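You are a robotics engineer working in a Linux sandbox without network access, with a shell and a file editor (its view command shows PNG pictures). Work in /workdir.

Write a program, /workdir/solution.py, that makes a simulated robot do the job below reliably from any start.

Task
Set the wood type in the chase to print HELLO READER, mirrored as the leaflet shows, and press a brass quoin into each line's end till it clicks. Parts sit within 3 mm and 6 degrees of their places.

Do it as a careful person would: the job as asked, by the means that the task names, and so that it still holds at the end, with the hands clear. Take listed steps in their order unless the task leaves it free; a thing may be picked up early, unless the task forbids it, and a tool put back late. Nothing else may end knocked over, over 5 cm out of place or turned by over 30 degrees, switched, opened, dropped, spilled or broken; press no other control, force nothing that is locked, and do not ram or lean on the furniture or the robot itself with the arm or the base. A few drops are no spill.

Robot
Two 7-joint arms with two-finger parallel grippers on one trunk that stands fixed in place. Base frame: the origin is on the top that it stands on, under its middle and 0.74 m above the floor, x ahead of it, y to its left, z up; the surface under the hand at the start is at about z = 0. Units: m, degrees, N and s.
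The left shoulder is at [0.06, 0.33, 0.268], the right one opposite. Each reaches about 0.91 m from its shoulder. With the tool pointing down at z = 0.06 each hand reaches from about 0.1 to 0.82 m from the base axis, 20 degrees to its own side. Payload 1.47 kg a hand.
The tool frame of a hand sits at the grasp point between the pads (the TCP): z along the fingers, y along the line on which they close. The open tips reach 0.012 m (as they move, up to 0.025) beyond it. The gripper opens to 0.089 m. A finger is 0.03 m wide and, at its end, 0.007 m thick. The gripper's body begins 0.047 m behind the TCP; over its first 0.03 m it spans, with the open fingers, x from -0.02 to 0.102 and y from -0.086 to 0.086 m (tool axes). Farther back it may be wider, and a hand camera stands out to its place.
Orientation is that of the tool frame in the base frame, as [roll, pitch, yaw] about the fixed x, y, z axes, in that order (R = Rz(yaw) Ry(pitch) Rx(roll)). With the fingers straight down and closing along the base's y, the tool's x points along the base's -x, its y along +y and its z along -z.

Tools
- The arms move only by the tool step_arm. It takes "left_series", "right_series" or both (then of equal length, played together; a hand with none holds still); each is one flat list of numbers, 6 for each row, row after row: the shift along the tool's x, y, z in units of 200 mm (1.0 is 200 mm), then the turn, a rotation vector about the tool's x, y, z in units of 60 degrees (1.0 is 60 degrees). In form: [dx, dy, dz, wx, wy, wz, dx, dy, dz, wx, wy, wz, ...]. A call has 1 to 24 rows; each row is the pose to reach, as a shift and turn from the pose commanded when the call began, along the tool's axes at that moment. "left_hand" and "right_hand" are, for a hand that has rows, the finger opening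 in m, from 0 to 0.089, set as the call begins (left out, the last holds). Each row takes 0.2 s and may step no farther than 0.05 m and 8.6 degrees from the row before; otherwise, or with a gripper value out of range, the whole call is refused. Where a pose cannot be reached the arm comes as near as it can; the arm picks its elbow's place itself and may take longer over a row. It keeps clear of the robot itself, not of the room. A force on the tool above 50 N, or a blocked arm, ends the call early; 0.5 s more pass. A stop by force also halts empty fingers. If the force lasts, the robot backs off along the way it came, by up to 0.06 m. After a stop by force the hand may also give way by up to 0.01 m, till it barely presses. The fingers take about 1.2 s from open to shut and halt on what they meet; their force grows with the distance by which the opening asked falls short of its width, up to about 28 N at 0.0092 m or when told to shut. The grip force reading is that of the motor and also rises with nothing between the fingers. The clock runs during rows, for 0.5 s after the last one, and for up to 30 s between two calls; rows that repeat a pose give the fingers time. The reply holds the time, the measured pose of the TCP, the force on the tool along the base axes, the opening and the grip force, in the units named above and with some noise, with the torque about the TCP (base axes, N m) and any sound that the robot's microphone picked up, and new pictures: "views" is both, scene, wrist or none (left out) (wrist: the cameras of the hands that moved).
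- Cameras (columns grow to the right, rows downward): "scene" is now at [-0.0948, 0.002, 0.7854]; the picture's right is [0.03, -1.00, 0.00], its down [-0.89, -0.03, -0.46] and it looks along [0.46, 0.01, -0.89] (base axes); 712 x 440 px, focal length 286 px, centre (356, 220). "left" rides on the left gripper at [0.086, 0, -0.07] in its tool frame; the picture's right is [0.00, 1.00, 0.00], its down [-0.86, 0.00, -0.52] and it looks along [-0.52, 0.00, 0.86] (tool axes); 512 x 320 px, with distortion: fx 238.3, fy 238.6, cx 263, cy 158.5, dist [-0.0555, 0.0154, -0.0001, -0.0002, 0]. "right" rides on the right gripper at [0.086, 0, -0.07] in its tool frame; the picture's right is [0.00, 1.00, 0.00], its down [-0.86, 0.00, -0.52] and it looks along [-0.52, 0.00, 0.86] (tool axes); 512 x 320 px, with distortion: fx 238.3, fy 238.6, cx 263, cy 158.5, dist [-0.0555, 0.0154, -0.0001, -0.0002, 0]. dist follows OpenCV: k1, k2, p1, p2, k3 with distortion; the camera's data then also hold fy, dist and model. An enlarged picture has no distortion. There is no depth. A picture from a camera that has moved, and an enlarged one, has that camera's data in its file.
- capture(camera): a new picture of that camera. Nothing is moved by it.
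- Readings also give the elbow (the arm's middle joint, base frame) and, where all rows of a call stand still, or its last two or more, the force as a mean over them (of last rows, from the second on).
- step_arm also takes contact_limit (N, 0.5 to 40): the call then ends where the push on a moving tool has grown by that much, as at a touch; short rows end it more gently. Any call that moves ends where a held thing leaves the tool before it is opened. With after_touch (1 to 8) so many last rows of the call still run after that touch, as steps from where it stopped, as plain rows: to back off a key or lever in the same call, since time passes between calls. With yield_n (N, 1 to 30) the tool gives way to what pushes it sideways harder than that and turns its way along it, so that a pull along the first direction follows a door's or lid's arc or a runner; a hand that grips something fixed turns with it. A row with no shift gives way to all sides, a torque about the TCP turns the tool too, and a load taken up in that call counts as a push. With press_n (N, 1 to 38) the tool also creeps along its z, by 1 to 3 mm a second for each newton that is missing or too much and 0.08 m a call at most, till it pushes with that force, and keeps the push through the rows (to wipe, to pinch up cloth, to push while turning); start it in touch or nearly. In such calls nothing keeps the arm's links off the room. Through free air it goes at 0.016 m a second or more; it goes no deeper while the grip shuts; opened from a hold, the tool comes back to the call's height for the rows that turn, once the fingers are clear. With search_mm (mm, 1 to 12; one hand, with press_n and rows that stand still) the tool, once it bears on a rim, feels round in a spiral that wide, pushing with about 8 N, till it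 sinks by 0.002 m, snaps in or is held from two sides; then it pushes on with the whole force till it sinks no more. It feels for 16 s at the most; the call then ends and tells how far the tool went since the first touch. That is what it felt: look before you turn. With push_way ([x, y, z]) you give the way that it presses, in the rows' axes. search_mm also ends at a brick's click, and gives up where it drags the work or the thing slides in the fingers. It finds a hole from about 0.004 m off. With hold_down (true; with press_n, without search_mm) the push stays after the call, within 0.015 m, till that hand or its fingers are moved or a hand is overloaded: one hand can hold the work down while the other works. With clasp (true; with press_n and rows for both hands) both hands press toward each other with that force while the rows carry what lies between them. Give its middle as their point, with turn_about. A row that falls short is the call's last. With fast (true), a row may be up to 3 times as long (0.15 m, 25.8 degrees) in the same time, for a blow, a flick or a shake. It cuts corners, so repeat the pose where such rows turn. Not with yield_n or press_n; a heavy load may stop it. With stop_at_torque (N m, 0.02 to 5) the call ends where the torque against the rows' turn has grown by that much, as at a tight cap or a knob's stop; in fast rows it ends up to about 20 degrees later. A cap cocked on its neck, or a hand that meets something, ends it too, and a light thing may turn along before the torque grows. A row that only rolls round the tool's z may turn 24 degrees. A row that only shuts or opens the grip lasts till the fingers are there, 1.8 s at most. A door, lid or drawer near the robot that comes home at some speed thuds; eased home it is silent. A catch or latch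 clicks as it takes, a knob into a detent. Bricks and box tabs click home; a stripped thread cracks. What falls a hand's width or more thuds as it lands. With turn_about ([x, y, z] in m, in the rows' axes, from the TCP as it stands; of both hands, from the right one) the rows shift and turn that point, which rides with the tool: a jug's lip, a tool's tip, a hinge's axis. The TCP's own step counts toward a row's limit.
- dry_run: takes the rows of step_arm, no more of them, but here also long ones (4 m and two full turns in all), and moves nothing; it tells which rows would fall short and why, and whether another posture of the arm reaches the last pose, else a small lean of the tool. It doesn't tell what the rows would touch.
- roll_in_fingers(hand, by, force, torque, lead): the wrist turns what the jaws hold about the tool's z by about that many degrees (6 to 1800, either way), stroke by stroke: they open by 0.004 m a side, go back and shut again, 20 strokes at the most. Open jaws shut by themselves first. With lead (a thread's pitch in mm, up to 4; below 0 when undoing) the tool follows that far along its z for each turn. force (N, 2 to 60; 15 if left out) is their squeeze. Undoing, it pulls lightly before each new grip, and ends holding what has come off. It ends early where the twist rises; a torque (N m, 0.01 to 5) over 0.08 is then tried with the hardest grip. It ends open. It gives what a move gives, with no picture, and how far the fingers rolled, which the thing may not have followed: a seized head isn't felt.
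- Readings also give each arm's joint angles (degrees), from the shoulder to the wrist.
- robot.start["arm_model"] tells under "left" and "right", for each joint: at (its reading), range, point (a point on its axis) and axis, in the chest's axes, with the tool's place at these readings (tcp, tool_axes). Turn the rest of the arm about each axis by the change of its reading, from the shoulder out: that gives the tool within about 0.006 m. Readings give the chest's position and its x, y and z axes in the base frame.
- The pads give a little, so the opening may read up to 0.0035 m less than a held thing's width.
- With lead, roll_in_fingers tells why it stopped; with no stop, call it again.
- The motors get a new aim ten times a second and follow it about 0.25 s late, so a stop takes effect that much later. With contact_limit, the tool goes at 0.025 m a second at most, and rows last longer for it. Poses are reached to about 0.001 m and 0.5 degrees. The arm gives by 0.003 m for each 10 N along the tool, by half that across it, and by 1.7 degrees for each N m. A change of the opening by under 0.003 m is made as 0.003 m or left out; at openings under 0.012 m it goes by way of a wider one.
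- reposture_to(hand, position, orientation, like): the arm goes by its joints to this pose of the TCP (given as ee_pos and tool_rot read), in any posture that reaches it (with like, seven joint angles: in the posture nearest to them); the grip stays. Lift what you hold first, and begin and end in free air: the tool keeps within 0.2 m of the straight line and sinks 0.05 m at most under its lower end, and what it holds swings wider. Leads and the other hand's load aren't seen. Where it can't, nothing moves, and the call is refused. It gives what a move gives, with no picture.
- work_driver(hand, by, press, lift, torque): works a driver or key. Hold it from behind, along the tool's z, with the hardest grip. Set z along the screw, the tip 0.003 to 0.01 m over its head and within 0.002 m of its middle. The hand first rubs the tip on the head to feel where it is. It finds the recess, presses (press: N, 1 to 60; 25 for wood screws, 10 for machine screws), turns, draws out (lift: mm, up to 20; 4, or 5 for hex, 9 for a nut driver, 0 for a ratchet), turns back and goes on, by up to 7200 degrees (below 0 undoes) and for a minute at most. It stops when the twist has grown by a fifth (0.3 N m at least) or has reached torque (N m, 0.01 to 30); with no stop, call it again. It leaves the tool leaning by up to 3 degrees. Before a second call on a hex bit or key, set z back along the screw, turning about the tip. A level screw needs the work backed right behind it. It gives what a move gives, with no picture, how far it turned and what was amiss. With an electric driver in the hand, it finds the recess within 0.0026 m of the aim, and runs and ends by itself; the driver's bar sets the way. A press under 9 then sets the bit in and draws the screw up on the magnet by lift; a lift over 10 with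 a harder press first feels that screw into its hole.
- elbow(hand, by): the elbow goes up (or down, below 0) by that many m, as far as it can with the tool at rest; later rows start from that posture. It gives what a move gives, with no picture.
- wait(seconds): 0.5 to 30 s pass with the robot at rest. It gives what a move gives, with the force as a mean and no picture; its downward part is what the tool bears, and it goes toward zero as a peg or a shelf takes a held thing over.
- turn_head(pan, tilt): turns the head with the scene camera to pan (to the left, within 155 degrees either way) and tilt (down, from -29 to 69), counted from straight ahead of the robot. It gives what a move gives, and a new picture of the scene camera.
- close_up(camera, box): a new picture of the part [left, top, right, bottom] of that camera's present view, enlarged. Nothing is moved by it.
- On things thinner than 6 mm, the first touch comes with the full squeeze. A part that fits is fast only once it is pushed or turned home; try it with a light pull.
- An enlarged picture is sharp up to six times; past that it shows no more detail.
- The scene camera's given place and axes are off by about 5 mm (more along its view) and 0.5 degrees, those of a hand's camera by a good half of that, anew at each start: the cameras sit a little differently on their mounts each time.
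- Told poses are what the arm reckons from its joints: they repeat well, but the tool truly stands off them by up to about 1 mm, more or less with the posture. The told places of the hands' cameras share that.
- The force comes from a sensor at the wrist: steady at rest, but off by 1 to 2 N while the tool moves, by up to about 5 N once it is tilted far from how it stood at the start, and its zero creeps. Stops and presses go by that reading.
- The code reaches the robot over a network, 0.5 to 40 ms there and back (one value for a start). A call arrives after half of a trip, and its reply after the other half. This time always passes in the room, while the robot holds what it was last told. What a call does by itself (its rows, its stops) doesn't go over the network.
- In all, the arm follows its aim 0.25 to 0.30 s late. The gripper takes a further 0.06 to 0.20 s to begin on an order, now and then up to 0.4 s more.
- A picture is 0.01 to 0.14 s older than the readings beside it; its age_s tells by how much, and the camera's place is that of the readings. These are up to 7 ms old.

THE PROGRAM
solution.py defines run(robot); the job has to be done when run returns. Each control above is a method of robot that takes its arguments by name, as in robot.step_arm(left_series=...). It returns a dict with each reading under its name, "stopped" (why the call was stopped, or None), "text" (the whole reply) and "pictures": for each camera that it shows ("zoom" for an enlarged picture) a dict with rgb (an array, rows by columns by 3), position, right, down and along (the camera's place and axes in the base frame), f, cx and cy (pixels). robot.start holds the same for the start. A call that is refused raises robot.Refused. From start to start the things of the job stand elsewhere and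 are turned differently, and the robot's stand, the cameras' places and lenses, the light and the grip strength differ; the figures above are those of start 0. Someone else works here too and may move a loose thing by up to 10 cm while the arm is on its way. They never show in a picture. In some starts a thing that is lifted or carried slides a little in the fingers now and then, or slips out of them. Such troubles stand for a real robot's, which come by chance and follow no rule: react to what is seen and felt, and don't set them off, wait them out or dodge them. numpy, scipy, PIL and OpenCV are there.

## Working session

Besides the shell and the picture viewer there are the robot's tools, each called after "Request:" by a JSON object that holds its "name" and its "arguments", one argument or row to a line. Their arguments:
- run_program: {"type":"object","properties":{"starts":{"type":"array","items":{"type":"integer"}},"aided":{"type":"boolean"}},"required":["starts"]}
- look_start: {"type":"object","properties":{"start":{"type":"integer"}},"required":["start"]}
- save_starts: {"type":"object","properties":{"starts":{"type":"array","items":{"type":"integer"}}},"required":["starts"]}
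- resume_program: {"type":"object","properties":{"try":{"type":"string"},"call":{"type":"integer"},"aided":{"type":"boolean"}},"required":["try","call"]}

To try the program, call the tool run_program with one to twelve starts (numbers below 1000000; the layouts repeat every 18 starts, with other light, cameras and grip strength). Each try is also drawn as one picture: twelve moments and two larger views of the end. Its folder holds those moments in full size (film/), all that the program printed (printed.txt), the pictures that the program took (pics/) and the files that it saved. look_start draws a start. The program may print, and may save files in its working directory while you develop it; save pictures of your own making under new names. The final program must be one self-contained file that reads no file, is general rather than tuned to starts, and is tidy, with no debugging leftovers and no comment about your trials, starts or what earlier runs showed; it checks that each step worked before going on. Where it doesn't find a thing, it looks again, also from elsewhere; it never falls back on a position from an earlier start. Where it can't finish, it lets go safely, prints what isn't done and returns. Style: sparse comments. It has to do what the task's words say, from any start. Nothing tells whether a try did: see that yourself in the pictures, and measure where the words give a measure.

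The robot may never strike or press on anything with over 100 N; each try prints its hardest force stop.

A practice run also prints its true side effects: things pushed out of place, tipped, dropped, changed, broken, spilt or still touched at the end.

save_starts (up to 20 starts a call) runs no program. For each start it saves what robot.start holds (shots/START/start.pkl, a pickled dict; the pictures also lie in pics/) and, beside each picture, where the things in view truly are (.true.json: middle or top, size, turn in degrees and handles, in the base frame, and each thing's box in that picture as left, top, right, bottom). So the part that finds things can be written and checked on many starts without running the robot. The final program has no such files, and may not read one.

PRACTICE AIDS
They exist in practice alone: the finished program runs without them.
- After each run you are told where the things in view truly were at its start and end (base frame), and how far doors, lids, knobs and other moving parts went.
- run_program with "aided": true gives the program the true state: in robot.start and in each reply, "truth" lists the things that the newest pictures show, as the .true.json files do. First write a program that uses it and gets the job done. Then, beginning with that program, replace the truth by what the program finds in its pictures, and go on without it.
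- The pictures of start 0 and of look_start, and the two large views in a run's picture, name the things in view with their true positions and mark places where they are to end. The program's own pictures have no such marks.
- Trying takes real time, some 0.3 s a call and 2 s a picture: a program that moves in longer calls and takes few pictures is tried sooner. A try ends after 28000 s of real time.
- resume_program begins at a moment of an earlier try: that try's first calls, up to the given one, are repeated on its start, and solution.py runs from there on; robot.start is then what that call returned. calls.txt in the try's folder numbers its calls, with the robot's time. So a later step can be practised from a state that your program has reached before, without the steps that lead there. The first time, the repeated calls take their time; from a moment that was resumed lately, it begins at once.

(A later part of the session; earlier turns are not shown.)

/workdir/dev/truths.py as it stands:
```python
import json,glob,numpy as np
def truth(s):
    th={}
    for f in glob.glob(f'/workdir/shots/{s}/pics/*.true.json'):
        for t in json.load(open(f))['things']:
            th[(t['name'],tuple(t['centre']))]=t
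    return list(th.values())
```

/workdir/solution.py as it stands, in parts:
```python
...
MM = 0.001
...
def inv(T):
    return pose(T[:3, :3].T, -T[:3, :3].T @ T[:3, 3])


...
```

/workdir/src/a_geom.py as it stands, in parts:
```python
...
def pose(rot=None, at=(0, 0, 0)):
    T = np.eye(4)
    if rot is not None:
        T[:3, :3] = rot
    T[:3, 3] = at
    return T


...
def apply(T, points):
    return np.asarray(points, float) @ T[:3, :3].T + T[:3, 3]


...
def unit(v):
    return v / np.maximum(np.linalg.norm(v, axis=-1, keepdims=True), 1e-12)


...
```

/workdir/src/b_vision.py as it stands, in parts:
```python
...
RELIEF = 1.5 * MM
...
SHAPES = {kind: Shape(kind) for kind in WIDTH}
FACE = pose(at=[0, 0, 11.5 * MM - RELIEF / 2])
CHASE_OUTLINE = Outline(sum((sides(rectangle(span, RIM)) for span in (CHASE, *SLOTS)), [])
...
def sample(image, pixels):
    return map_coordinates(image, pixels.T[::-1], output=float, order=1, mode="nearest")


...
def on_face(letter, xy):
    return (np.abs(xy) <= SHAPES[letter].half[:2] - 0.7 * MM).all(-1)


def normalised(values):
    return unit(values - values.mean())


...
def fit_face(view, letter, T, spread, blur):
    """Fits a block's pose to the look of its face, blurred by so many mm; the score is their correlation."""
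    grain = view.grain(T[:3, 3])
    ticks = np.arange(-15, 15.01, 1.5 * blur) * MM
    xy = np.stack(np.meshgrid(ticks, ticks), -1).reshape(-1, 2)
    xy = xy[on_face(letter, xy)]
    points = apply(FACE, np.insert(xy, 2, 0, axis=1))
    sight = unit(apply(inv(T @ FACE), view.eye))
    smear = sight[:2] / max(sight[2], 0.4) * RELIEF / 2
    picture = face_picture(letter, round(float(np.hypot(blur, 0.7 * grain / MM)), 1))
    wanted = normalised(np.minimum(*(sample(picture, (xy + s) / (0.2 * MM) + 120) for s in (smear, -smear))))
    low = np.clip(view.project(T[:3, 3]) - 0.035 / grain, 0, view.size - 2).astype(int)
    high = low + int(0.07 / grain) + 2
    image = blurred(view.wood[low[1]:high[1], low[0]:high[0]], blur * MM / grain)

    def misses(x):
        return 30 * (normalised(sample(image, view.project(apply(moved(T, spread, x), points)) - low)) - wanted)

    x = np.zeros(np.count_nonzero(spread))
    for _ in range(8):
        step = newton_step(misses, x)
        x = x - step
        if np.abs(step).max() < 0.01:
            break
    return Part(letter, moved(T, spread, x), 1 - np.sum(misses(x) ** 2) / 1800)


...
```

View /tmp/m.png

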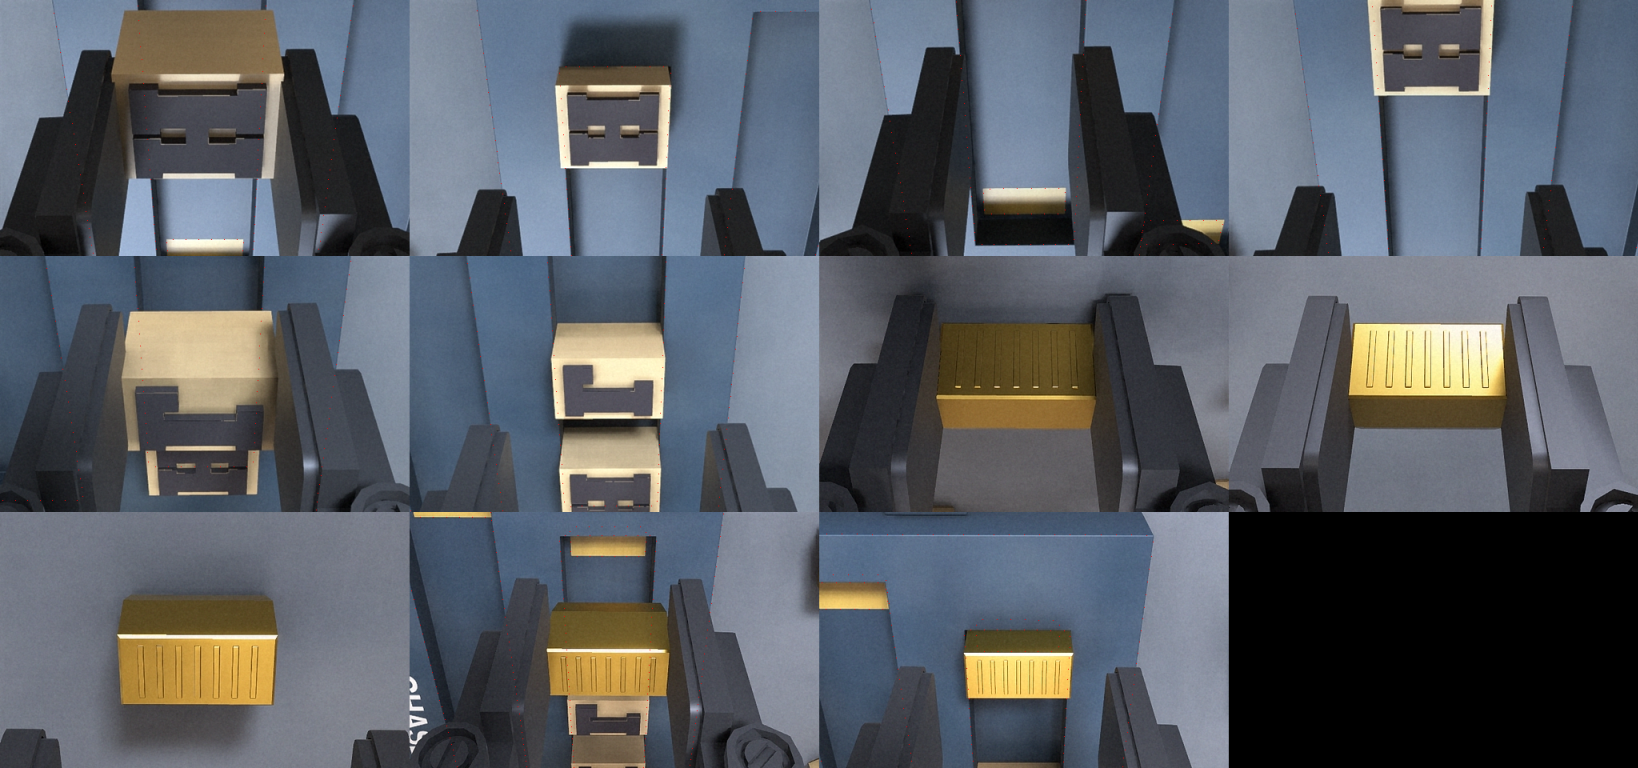

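```bash
cd /workdir && python3 - <<'E'
s=open('src/b_vision.py').read()
s=s.replace("FACE = pose(at=[0, 0, 11.5 * MM - RELIEF / 2])","FACE = pose(at=[0, 0, 11.5 * MM])")
s=s.replace('''    xy = xy[on_face(letter, xy)]
    points = apply(FACE, np.insert(xy, 2, 0, axis=1))
    sight = unit(apply(inv(T @ FACE), view.eye))
    smear = sight[:2] / max(sight[2], 0.4) * RELIEF / 2
''','''    sight = unit(apply(inv(T @ FACE), view.eye))
    xy = xy[on_face(letter, xy)] + sight[:2] / max(sight[2], 0.5) * RELIEF
    points = apply(FACE, np.insert(xy, 2, 0, axis=1))
''').replace("normalised(np.minimum(*(sample(picture, (xy + s) / (0.2 * MM) + 120) for s in (smear, -smear))))","normalised(sample(picture, xy / (0.2 * MM) + 120))")
open('src/b_vision.py','w').write(s)
E
cd dev; sed -i 's/^M0=.*/M0=dict(left=mount_of([1.36,1.57,0.22,-5.47,-3.41,2.01]),right=mount_of([1.03,-1.31,-2.41,-2.67,-2.26,-6.46]))/' lib.py; sed -i 's/0.0222/0.023/' v5.py v3.py; python3 v5.py | cut -c14-120| head -30; sed -i 's/0.0133/0.0125/' k1.py; python3 k1.py | tail -11
```

```text
k 98 r E 0.942 0.663 [ 1.6  -0.19] -0.1 | 6dof 0.942 [-0.7  -0.04  0.44] [3.68 0.29]
k 98 r E 0.931 0.674 [1.44 0.38] 0.1 | 6dof 0.945 [-0.02 -0.74  0.75] [-0.12  5.27]
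k 155 r L 0.965 0.271 [1.29 0.09] -0.5 | 6dof 0.971 [1.08 0.17 3.79] [-5.52 -0.93]
k 155 r L 0.957 0.425 [1.28 0.88] -0.5 | 6dof 0.975 [0.09 1.38 3.36] [-2.    2.83]
k 122 r R 0.956 0.874 [0.93 0.15] -0.1 | 6dof 0.958 [-0.15 -0.6   1.95] [0.69 3.26]
k 122 r R 0.904 0.845 [0.86 0.39] -0.2 | 6dof 0.935 [-0.09  1.14  3.2 ] [-1.13  3.95]
k -135 r A 0.944 0.501 [0.68 0.84] -0.3 | 6dof 0.953 [0.05 0.62 3.95] [ 0.09 -3.1 ]
k -135 r A 0.940 0.486 [0.54 0.61] -0.4 | 6dof 0.958 [-0.45  2.24  4.19] [0.6  1.33]
k -106 r E 0.951 0.663 [0.38 0.48] 0.2 | 6dof 0.953 [ 1.7  -0.7   3.06] [-8.94  3.75]
k -106 r E 0.939 0.666 [0.74 1.05] 0.3 | 6dof 0.953 [-0.54  0.09  1.64] [1.91 4.06]
k -90 r F 0.969 0.516 [-98.05 -19.81] 166.9 | 6dof 0.971 [ 0.94 -0.19  2.44] [-4.34  0.95]
k -90 r F 0.951 0.624 [-98.32 -19.42] 167.0 | 6dof 0.973 [-0.38 -0.76  1.34] [1.77 7.75]
k -142 l H 0.978 0.970 [ 0.64 -0.08] 0.2 | 6dof 0.979 [ 0.26 -0.61  0.88] [-1.49  3.31]
k -142 l H 0.935 0.925 [ 0.07 -0.82] 0.7 | 6dof 0.951 [-0.17 -1.58  3.04] [-0.65 -0.73]
k 156 l L 0.964 0.347 [ 0.89 -0.93] -0.6 | 6dof 0.965 [-0.57 -0.73  1.85] [3.   3.97]
k 156 l L 0.939 0.240 [ 0.57 -2.18] -0.1 | 6dof 0.952 [ 0.64  1.98 -1.81] [-2.11 -4.17]
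k -114 l O 0.951 0.951 [ 0.9  -0.97] -179.8 | 6dof 0.960 [-0.38 -0.35  3.82] [3.53 2.06]
k -114 l O 0.952 0.952 [-0.05 -1.25] -179.7 | 6dof 0.961 [-0.41  0.01  3.65] [3.59 0.17]
k 42 l E 0.968 0.647 [ 1.06 -0.6 ] 0.0 | 6dof 0.969 [-0.2   0.52  1.28] [ 1.1  -2.65]
k 42 l E 0.913 0.621 [ 1.09 -1.51] 0.1 | 6dof 0.925 [0.2  0.78 0.41] [-0.85 -4.59]
k 46 l D 0.957 0.706 [ 0.75 -1.29] 0.8 | 6dof 0.959 [-0.27 -0.47  1.41] [1.42 2.61]
k 46 l D 0.914 0.655 [ 0.66 -2.02] 1.1 | 6dof 0.926 [0.44 0.73 0.35] [-2.11 -4.27]
k 54 l R 0.952 0.868 [ 1.18 -0.31] 0.2 | 6dof 0.953 [0.35 0.08 0.44] [-1.88 -0.34]
k 54 l R 0.900 0.810 [ 0.62 -1.27] -0.7 | 6dof 0.915 [ 0.83  1.45 -0.51] [-3.52 -5.42]
k -90 l B 0.966 0.810 [20.78 64.42] -143.9 | 6dof 0.968 [0.79 0.32 1.92] [-4.23 -1.49]
k -90 l B 0.908 0.788 [20.54 63.9 ] -143.9 | 6dof 0.928 [-0.01  0.88  0.77] [-0.33 -5.7 ]
k -89 l P 0.979 0.355 [-19.6   63.81] 53.5 | 6dof 0.984 [0.92 0.09 2.97] [-5.03 -0.37]
k -89 l P 0.932 0.364 [-19.23  62.42] 53.0 | 6dof 0.957 [-0.45  1.15  0.9 ] [ 1.86 -6.64]
.57 [ 0.4  -0.37  0.  ] -0.1 [-1. -0.  0.] 0.3
.51 [ 0.35 -0.51  0.  ] -1.0 [-1.  0.  0.] 0.4
2 held chase 0.63 [319.53  21.18  -0.49] -89.83
3 set chase 0.75 [318.89  20.7    0.16] -89.78
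6 held chase 0.64 [319.1   21.57  -0.8 ] -89.82
7 set chase 0.73 [319.09  21.    -0.44] -89.86
10 held chase 0.54 [318.6   19.69  -0.37] -90.30
11 set chase 0.66 [318.59  21.57  -0.34] -89.87
13 held chase 0.00 [319.  21.   0.] -90.00
14 held chase 0.00 [319.  21.   0.] -90.00
15 stood chase 0.00 [319.  21.   0.] -90.00
16 held chase 0.58 [319.44  20.89   0.27] -89.80
17 set chase 0.65 [319.29  20.69  -0.62] -90.03
```

```bash
cd /workdir && ls -la . src dev && cat src/a_geom.py
```

```text
.:
total 48
drwxr-xr-x  8 agent agent  4096 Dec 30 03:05 .
drwxr-xr-x 22 root  root   4096 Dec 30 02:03 ..
drwxr-xr-x  2 agent agent  4096 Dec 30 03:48 dev
drwxr-xr-x  2 agent agent  4096 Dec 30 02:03 pics
drwxr-xr-x 14 agent agent  4096 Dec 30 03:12 runs
drwxr-xr-x 20 agent agent  4096 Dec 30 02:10 shots
-rw-r--r--  1 agent agent 14628 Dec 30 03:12 solution.py
drwxr-xr-x  2 agent agent  4096 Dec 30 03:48 src
drwxr-xr-x  3 agent agent  4096 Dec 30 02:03 start0

dev:
total 108
drwxr-xr-x 2 agent agent  4096 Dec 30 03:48 .
drwxr-xr-x 8 agent agent  4096 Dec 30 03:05 ..
-rw-r--r-- 1 agent agent  1792 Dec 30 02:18 base.py
-rw-r--r-- 1 agent agent 10638 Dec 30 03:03 glyphs.pkl
-rw-r--r-- 1 agent agent  2560 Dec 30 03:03 glyphs.py
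-rw-r--r-- 1 agent agent  1206 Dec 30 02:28 grip.py
-rw-r--r-- 1 agent agent  1358 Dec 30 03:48 k1.py
-rw-r--r-- 1 agent agent  1513 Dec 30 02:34 kin.py
-rw-r--r-- 1 agent agent  1310 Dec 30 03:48 lib.py
-rw-r--r-- 1 agent agent  1634 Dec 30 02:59 meas1.py
-rw-r--r-- 1 agent agent  2655 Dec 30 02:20 meas2.py
-rw-r--r-- 1 agent agent  2767 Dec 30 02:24 meas3.py
-rw-r--r-- 1 agent agent   627 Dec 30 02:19 mont.py
-rw-r--r-- 1 agent agent  1345 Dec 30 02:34 t1.py
-rw-r--r-- 1 agent agent  3373 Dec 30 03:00 t2.py
-rw-r--r-- 1 agent agent  6182 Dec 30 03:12 test_line.py
-rw-r--r-- 1 agent agent   242 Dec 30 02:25 truths.py
-rw-r--r-- 1 agent agent   715 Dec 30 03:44 v1.py
-rw-r--r-- 1 agent agent  1405 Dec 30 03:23 v2.py
-rw-r--r-- 1 agent agent  1613 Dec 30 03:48 v3.py
-rw-r--r-- 1 agent agent   481 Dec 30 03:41 v4.py
-rw-r--r-- 1 agent agent  1233 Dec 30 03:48 v5.py
-rw-r--r-- 1 agent agent  1714 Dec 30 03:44 v6.py
-rw-r--r-- 1 agent agent   663 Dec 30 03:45 v7.py

src:
total 44
drwxr-xr-x 2 agent agent  4096 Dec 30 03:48 .
drwxr-xr-x 8 agent agent  4096 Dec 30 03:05 ..
-rw-r--r-- 1 agent agent  2939 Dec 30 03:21 a_geom.py
-rw-r--r-- 1 agent agent 24377 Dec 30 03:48 b_vision.py
-rw-r--r-- 1 agent agent  5488 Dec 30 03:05 c_arm.py
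"""Sets HELLO READER in the chase, mirrored, and locks each line with a brass quoin."""
import functools
import itertools

import cv2
import numpy as np
from scipy.ndimage import map_coordinates
from scipy.spatial.transform import Rotation

MM = 0.001
HANDS = ("left", "right")
UP = np.array([0.0, 0.0, 1.0])


class Trouble(Exception):
    """A step did not work; the part in work is looked for and tried anew."""


# ---------------------------------------------------------------- poses

def pose(rot=None, at=(0, 0, 0)):
    T = np.eye(4)
    if rot is not None:
        T[:3, :3] = rot
    T[:3, 3] = at
    return T


def turn(vector):
    return cv2.Rodrigues(np.asarray(vector, float))[0]


def rotvec(rot):
    return Rotation.from_matrix(rot).as_rotvec()


def about(axis, degrees):
    return turn(np.eye(3)["xyz".index(axis)] * np.radians(degrees))


def inv(T):
    return pose(T[:3, :3].T, -T[:3, :3].T @ T[:3, 3])


def apply(T, points):
    return np.asarray(points, float) @ T[:3, :3].T + T[:3, 3]


def shifted(T, by):
    return pose(T[:3, :3], T[:3, 3] + by)


def nudged(T, twist):
    """T shifted by twist[:3] and turned in place by twist[3:], both in base axes."""
    return pose(turn(twist[3:]) @ T[:3, :3], T[:3, 3] + twist[:3])


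def gap(A, B):
    """Distance (m) and angle (degrees) between two poses."""
    cosine = (np.sum(A[:3, :3] * B[:3, :3]) - 1) / 2
    return np.linalg.norm(A[:3, 3] - B[:3, 3]), np.degrees(np.arccos(np.clip(cosine, -1, 1)))


def unit(v):
    return v / np.maximum(np.linalg.norm(v, axis=-1, keepdims=True), 1e-12)


def heading(v):
    return np.degrees(np.arctan2(v[1], v[0]))


def wrap(degrees):
    return (degrees + 180) % 360 - 180


def pointing_down(yaw, lean=0.0):
    """Tool axes with x toward yaw; a positive lean raises the camera's side."""
    return about("z", yaw) @ np.diag([1.0, -1.0, -1.0]) @ about("y", lean)


def yaw_of(T):
    return heading(T[:3, 1]) + 90


def glide(A, B, step=0.04, spin=None):
    """Poses from A (left out) to B; spin is the turn about the vertical, which may go the long way."""
    if spin is None:
        spin = wrap(yaw_of(B) - yaw_of(A))
    rest = rotvec(A[:3, :3].T @ about("z", -spin) @ B[:3, :3])
    angle = np.linalg.norm(np.degrees(A[:3, :3] @ rest) + UP * spin)
    n = max(1, int(np.ceil(max(gap(A, B)[0] / step, angle / 7.0, abs(spin) / 7.0))))
    return [pose(about("z", spin * t) @ A[:3, :3] @ turn(rest * t), A[:3, 3] + (B[:3, 3] - A[:3, 3]) * t)
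            for t in np.arange(1, n + 1) / n]


def box_points(lo, hi, spacing):
    lo, hi = np.asarray(lo, float), np.asarray(hi, float)
    ticks = [np.linspace(a, b, int(np.ceil((b - a) / spacing)) + 1) for a, b in zip(lo, hi)]
    grid = np.stack(np.meshgrid(*ticks, indexing="ij"), -1).reshape(-1, 3)
    return grid[(np.isclose(grid, lo) | np.isclose(grid, hi)).any(1)]


def corners(lo, hi):
    return np.array(list(itertools.product(*zip(lo, hi))), float)
```

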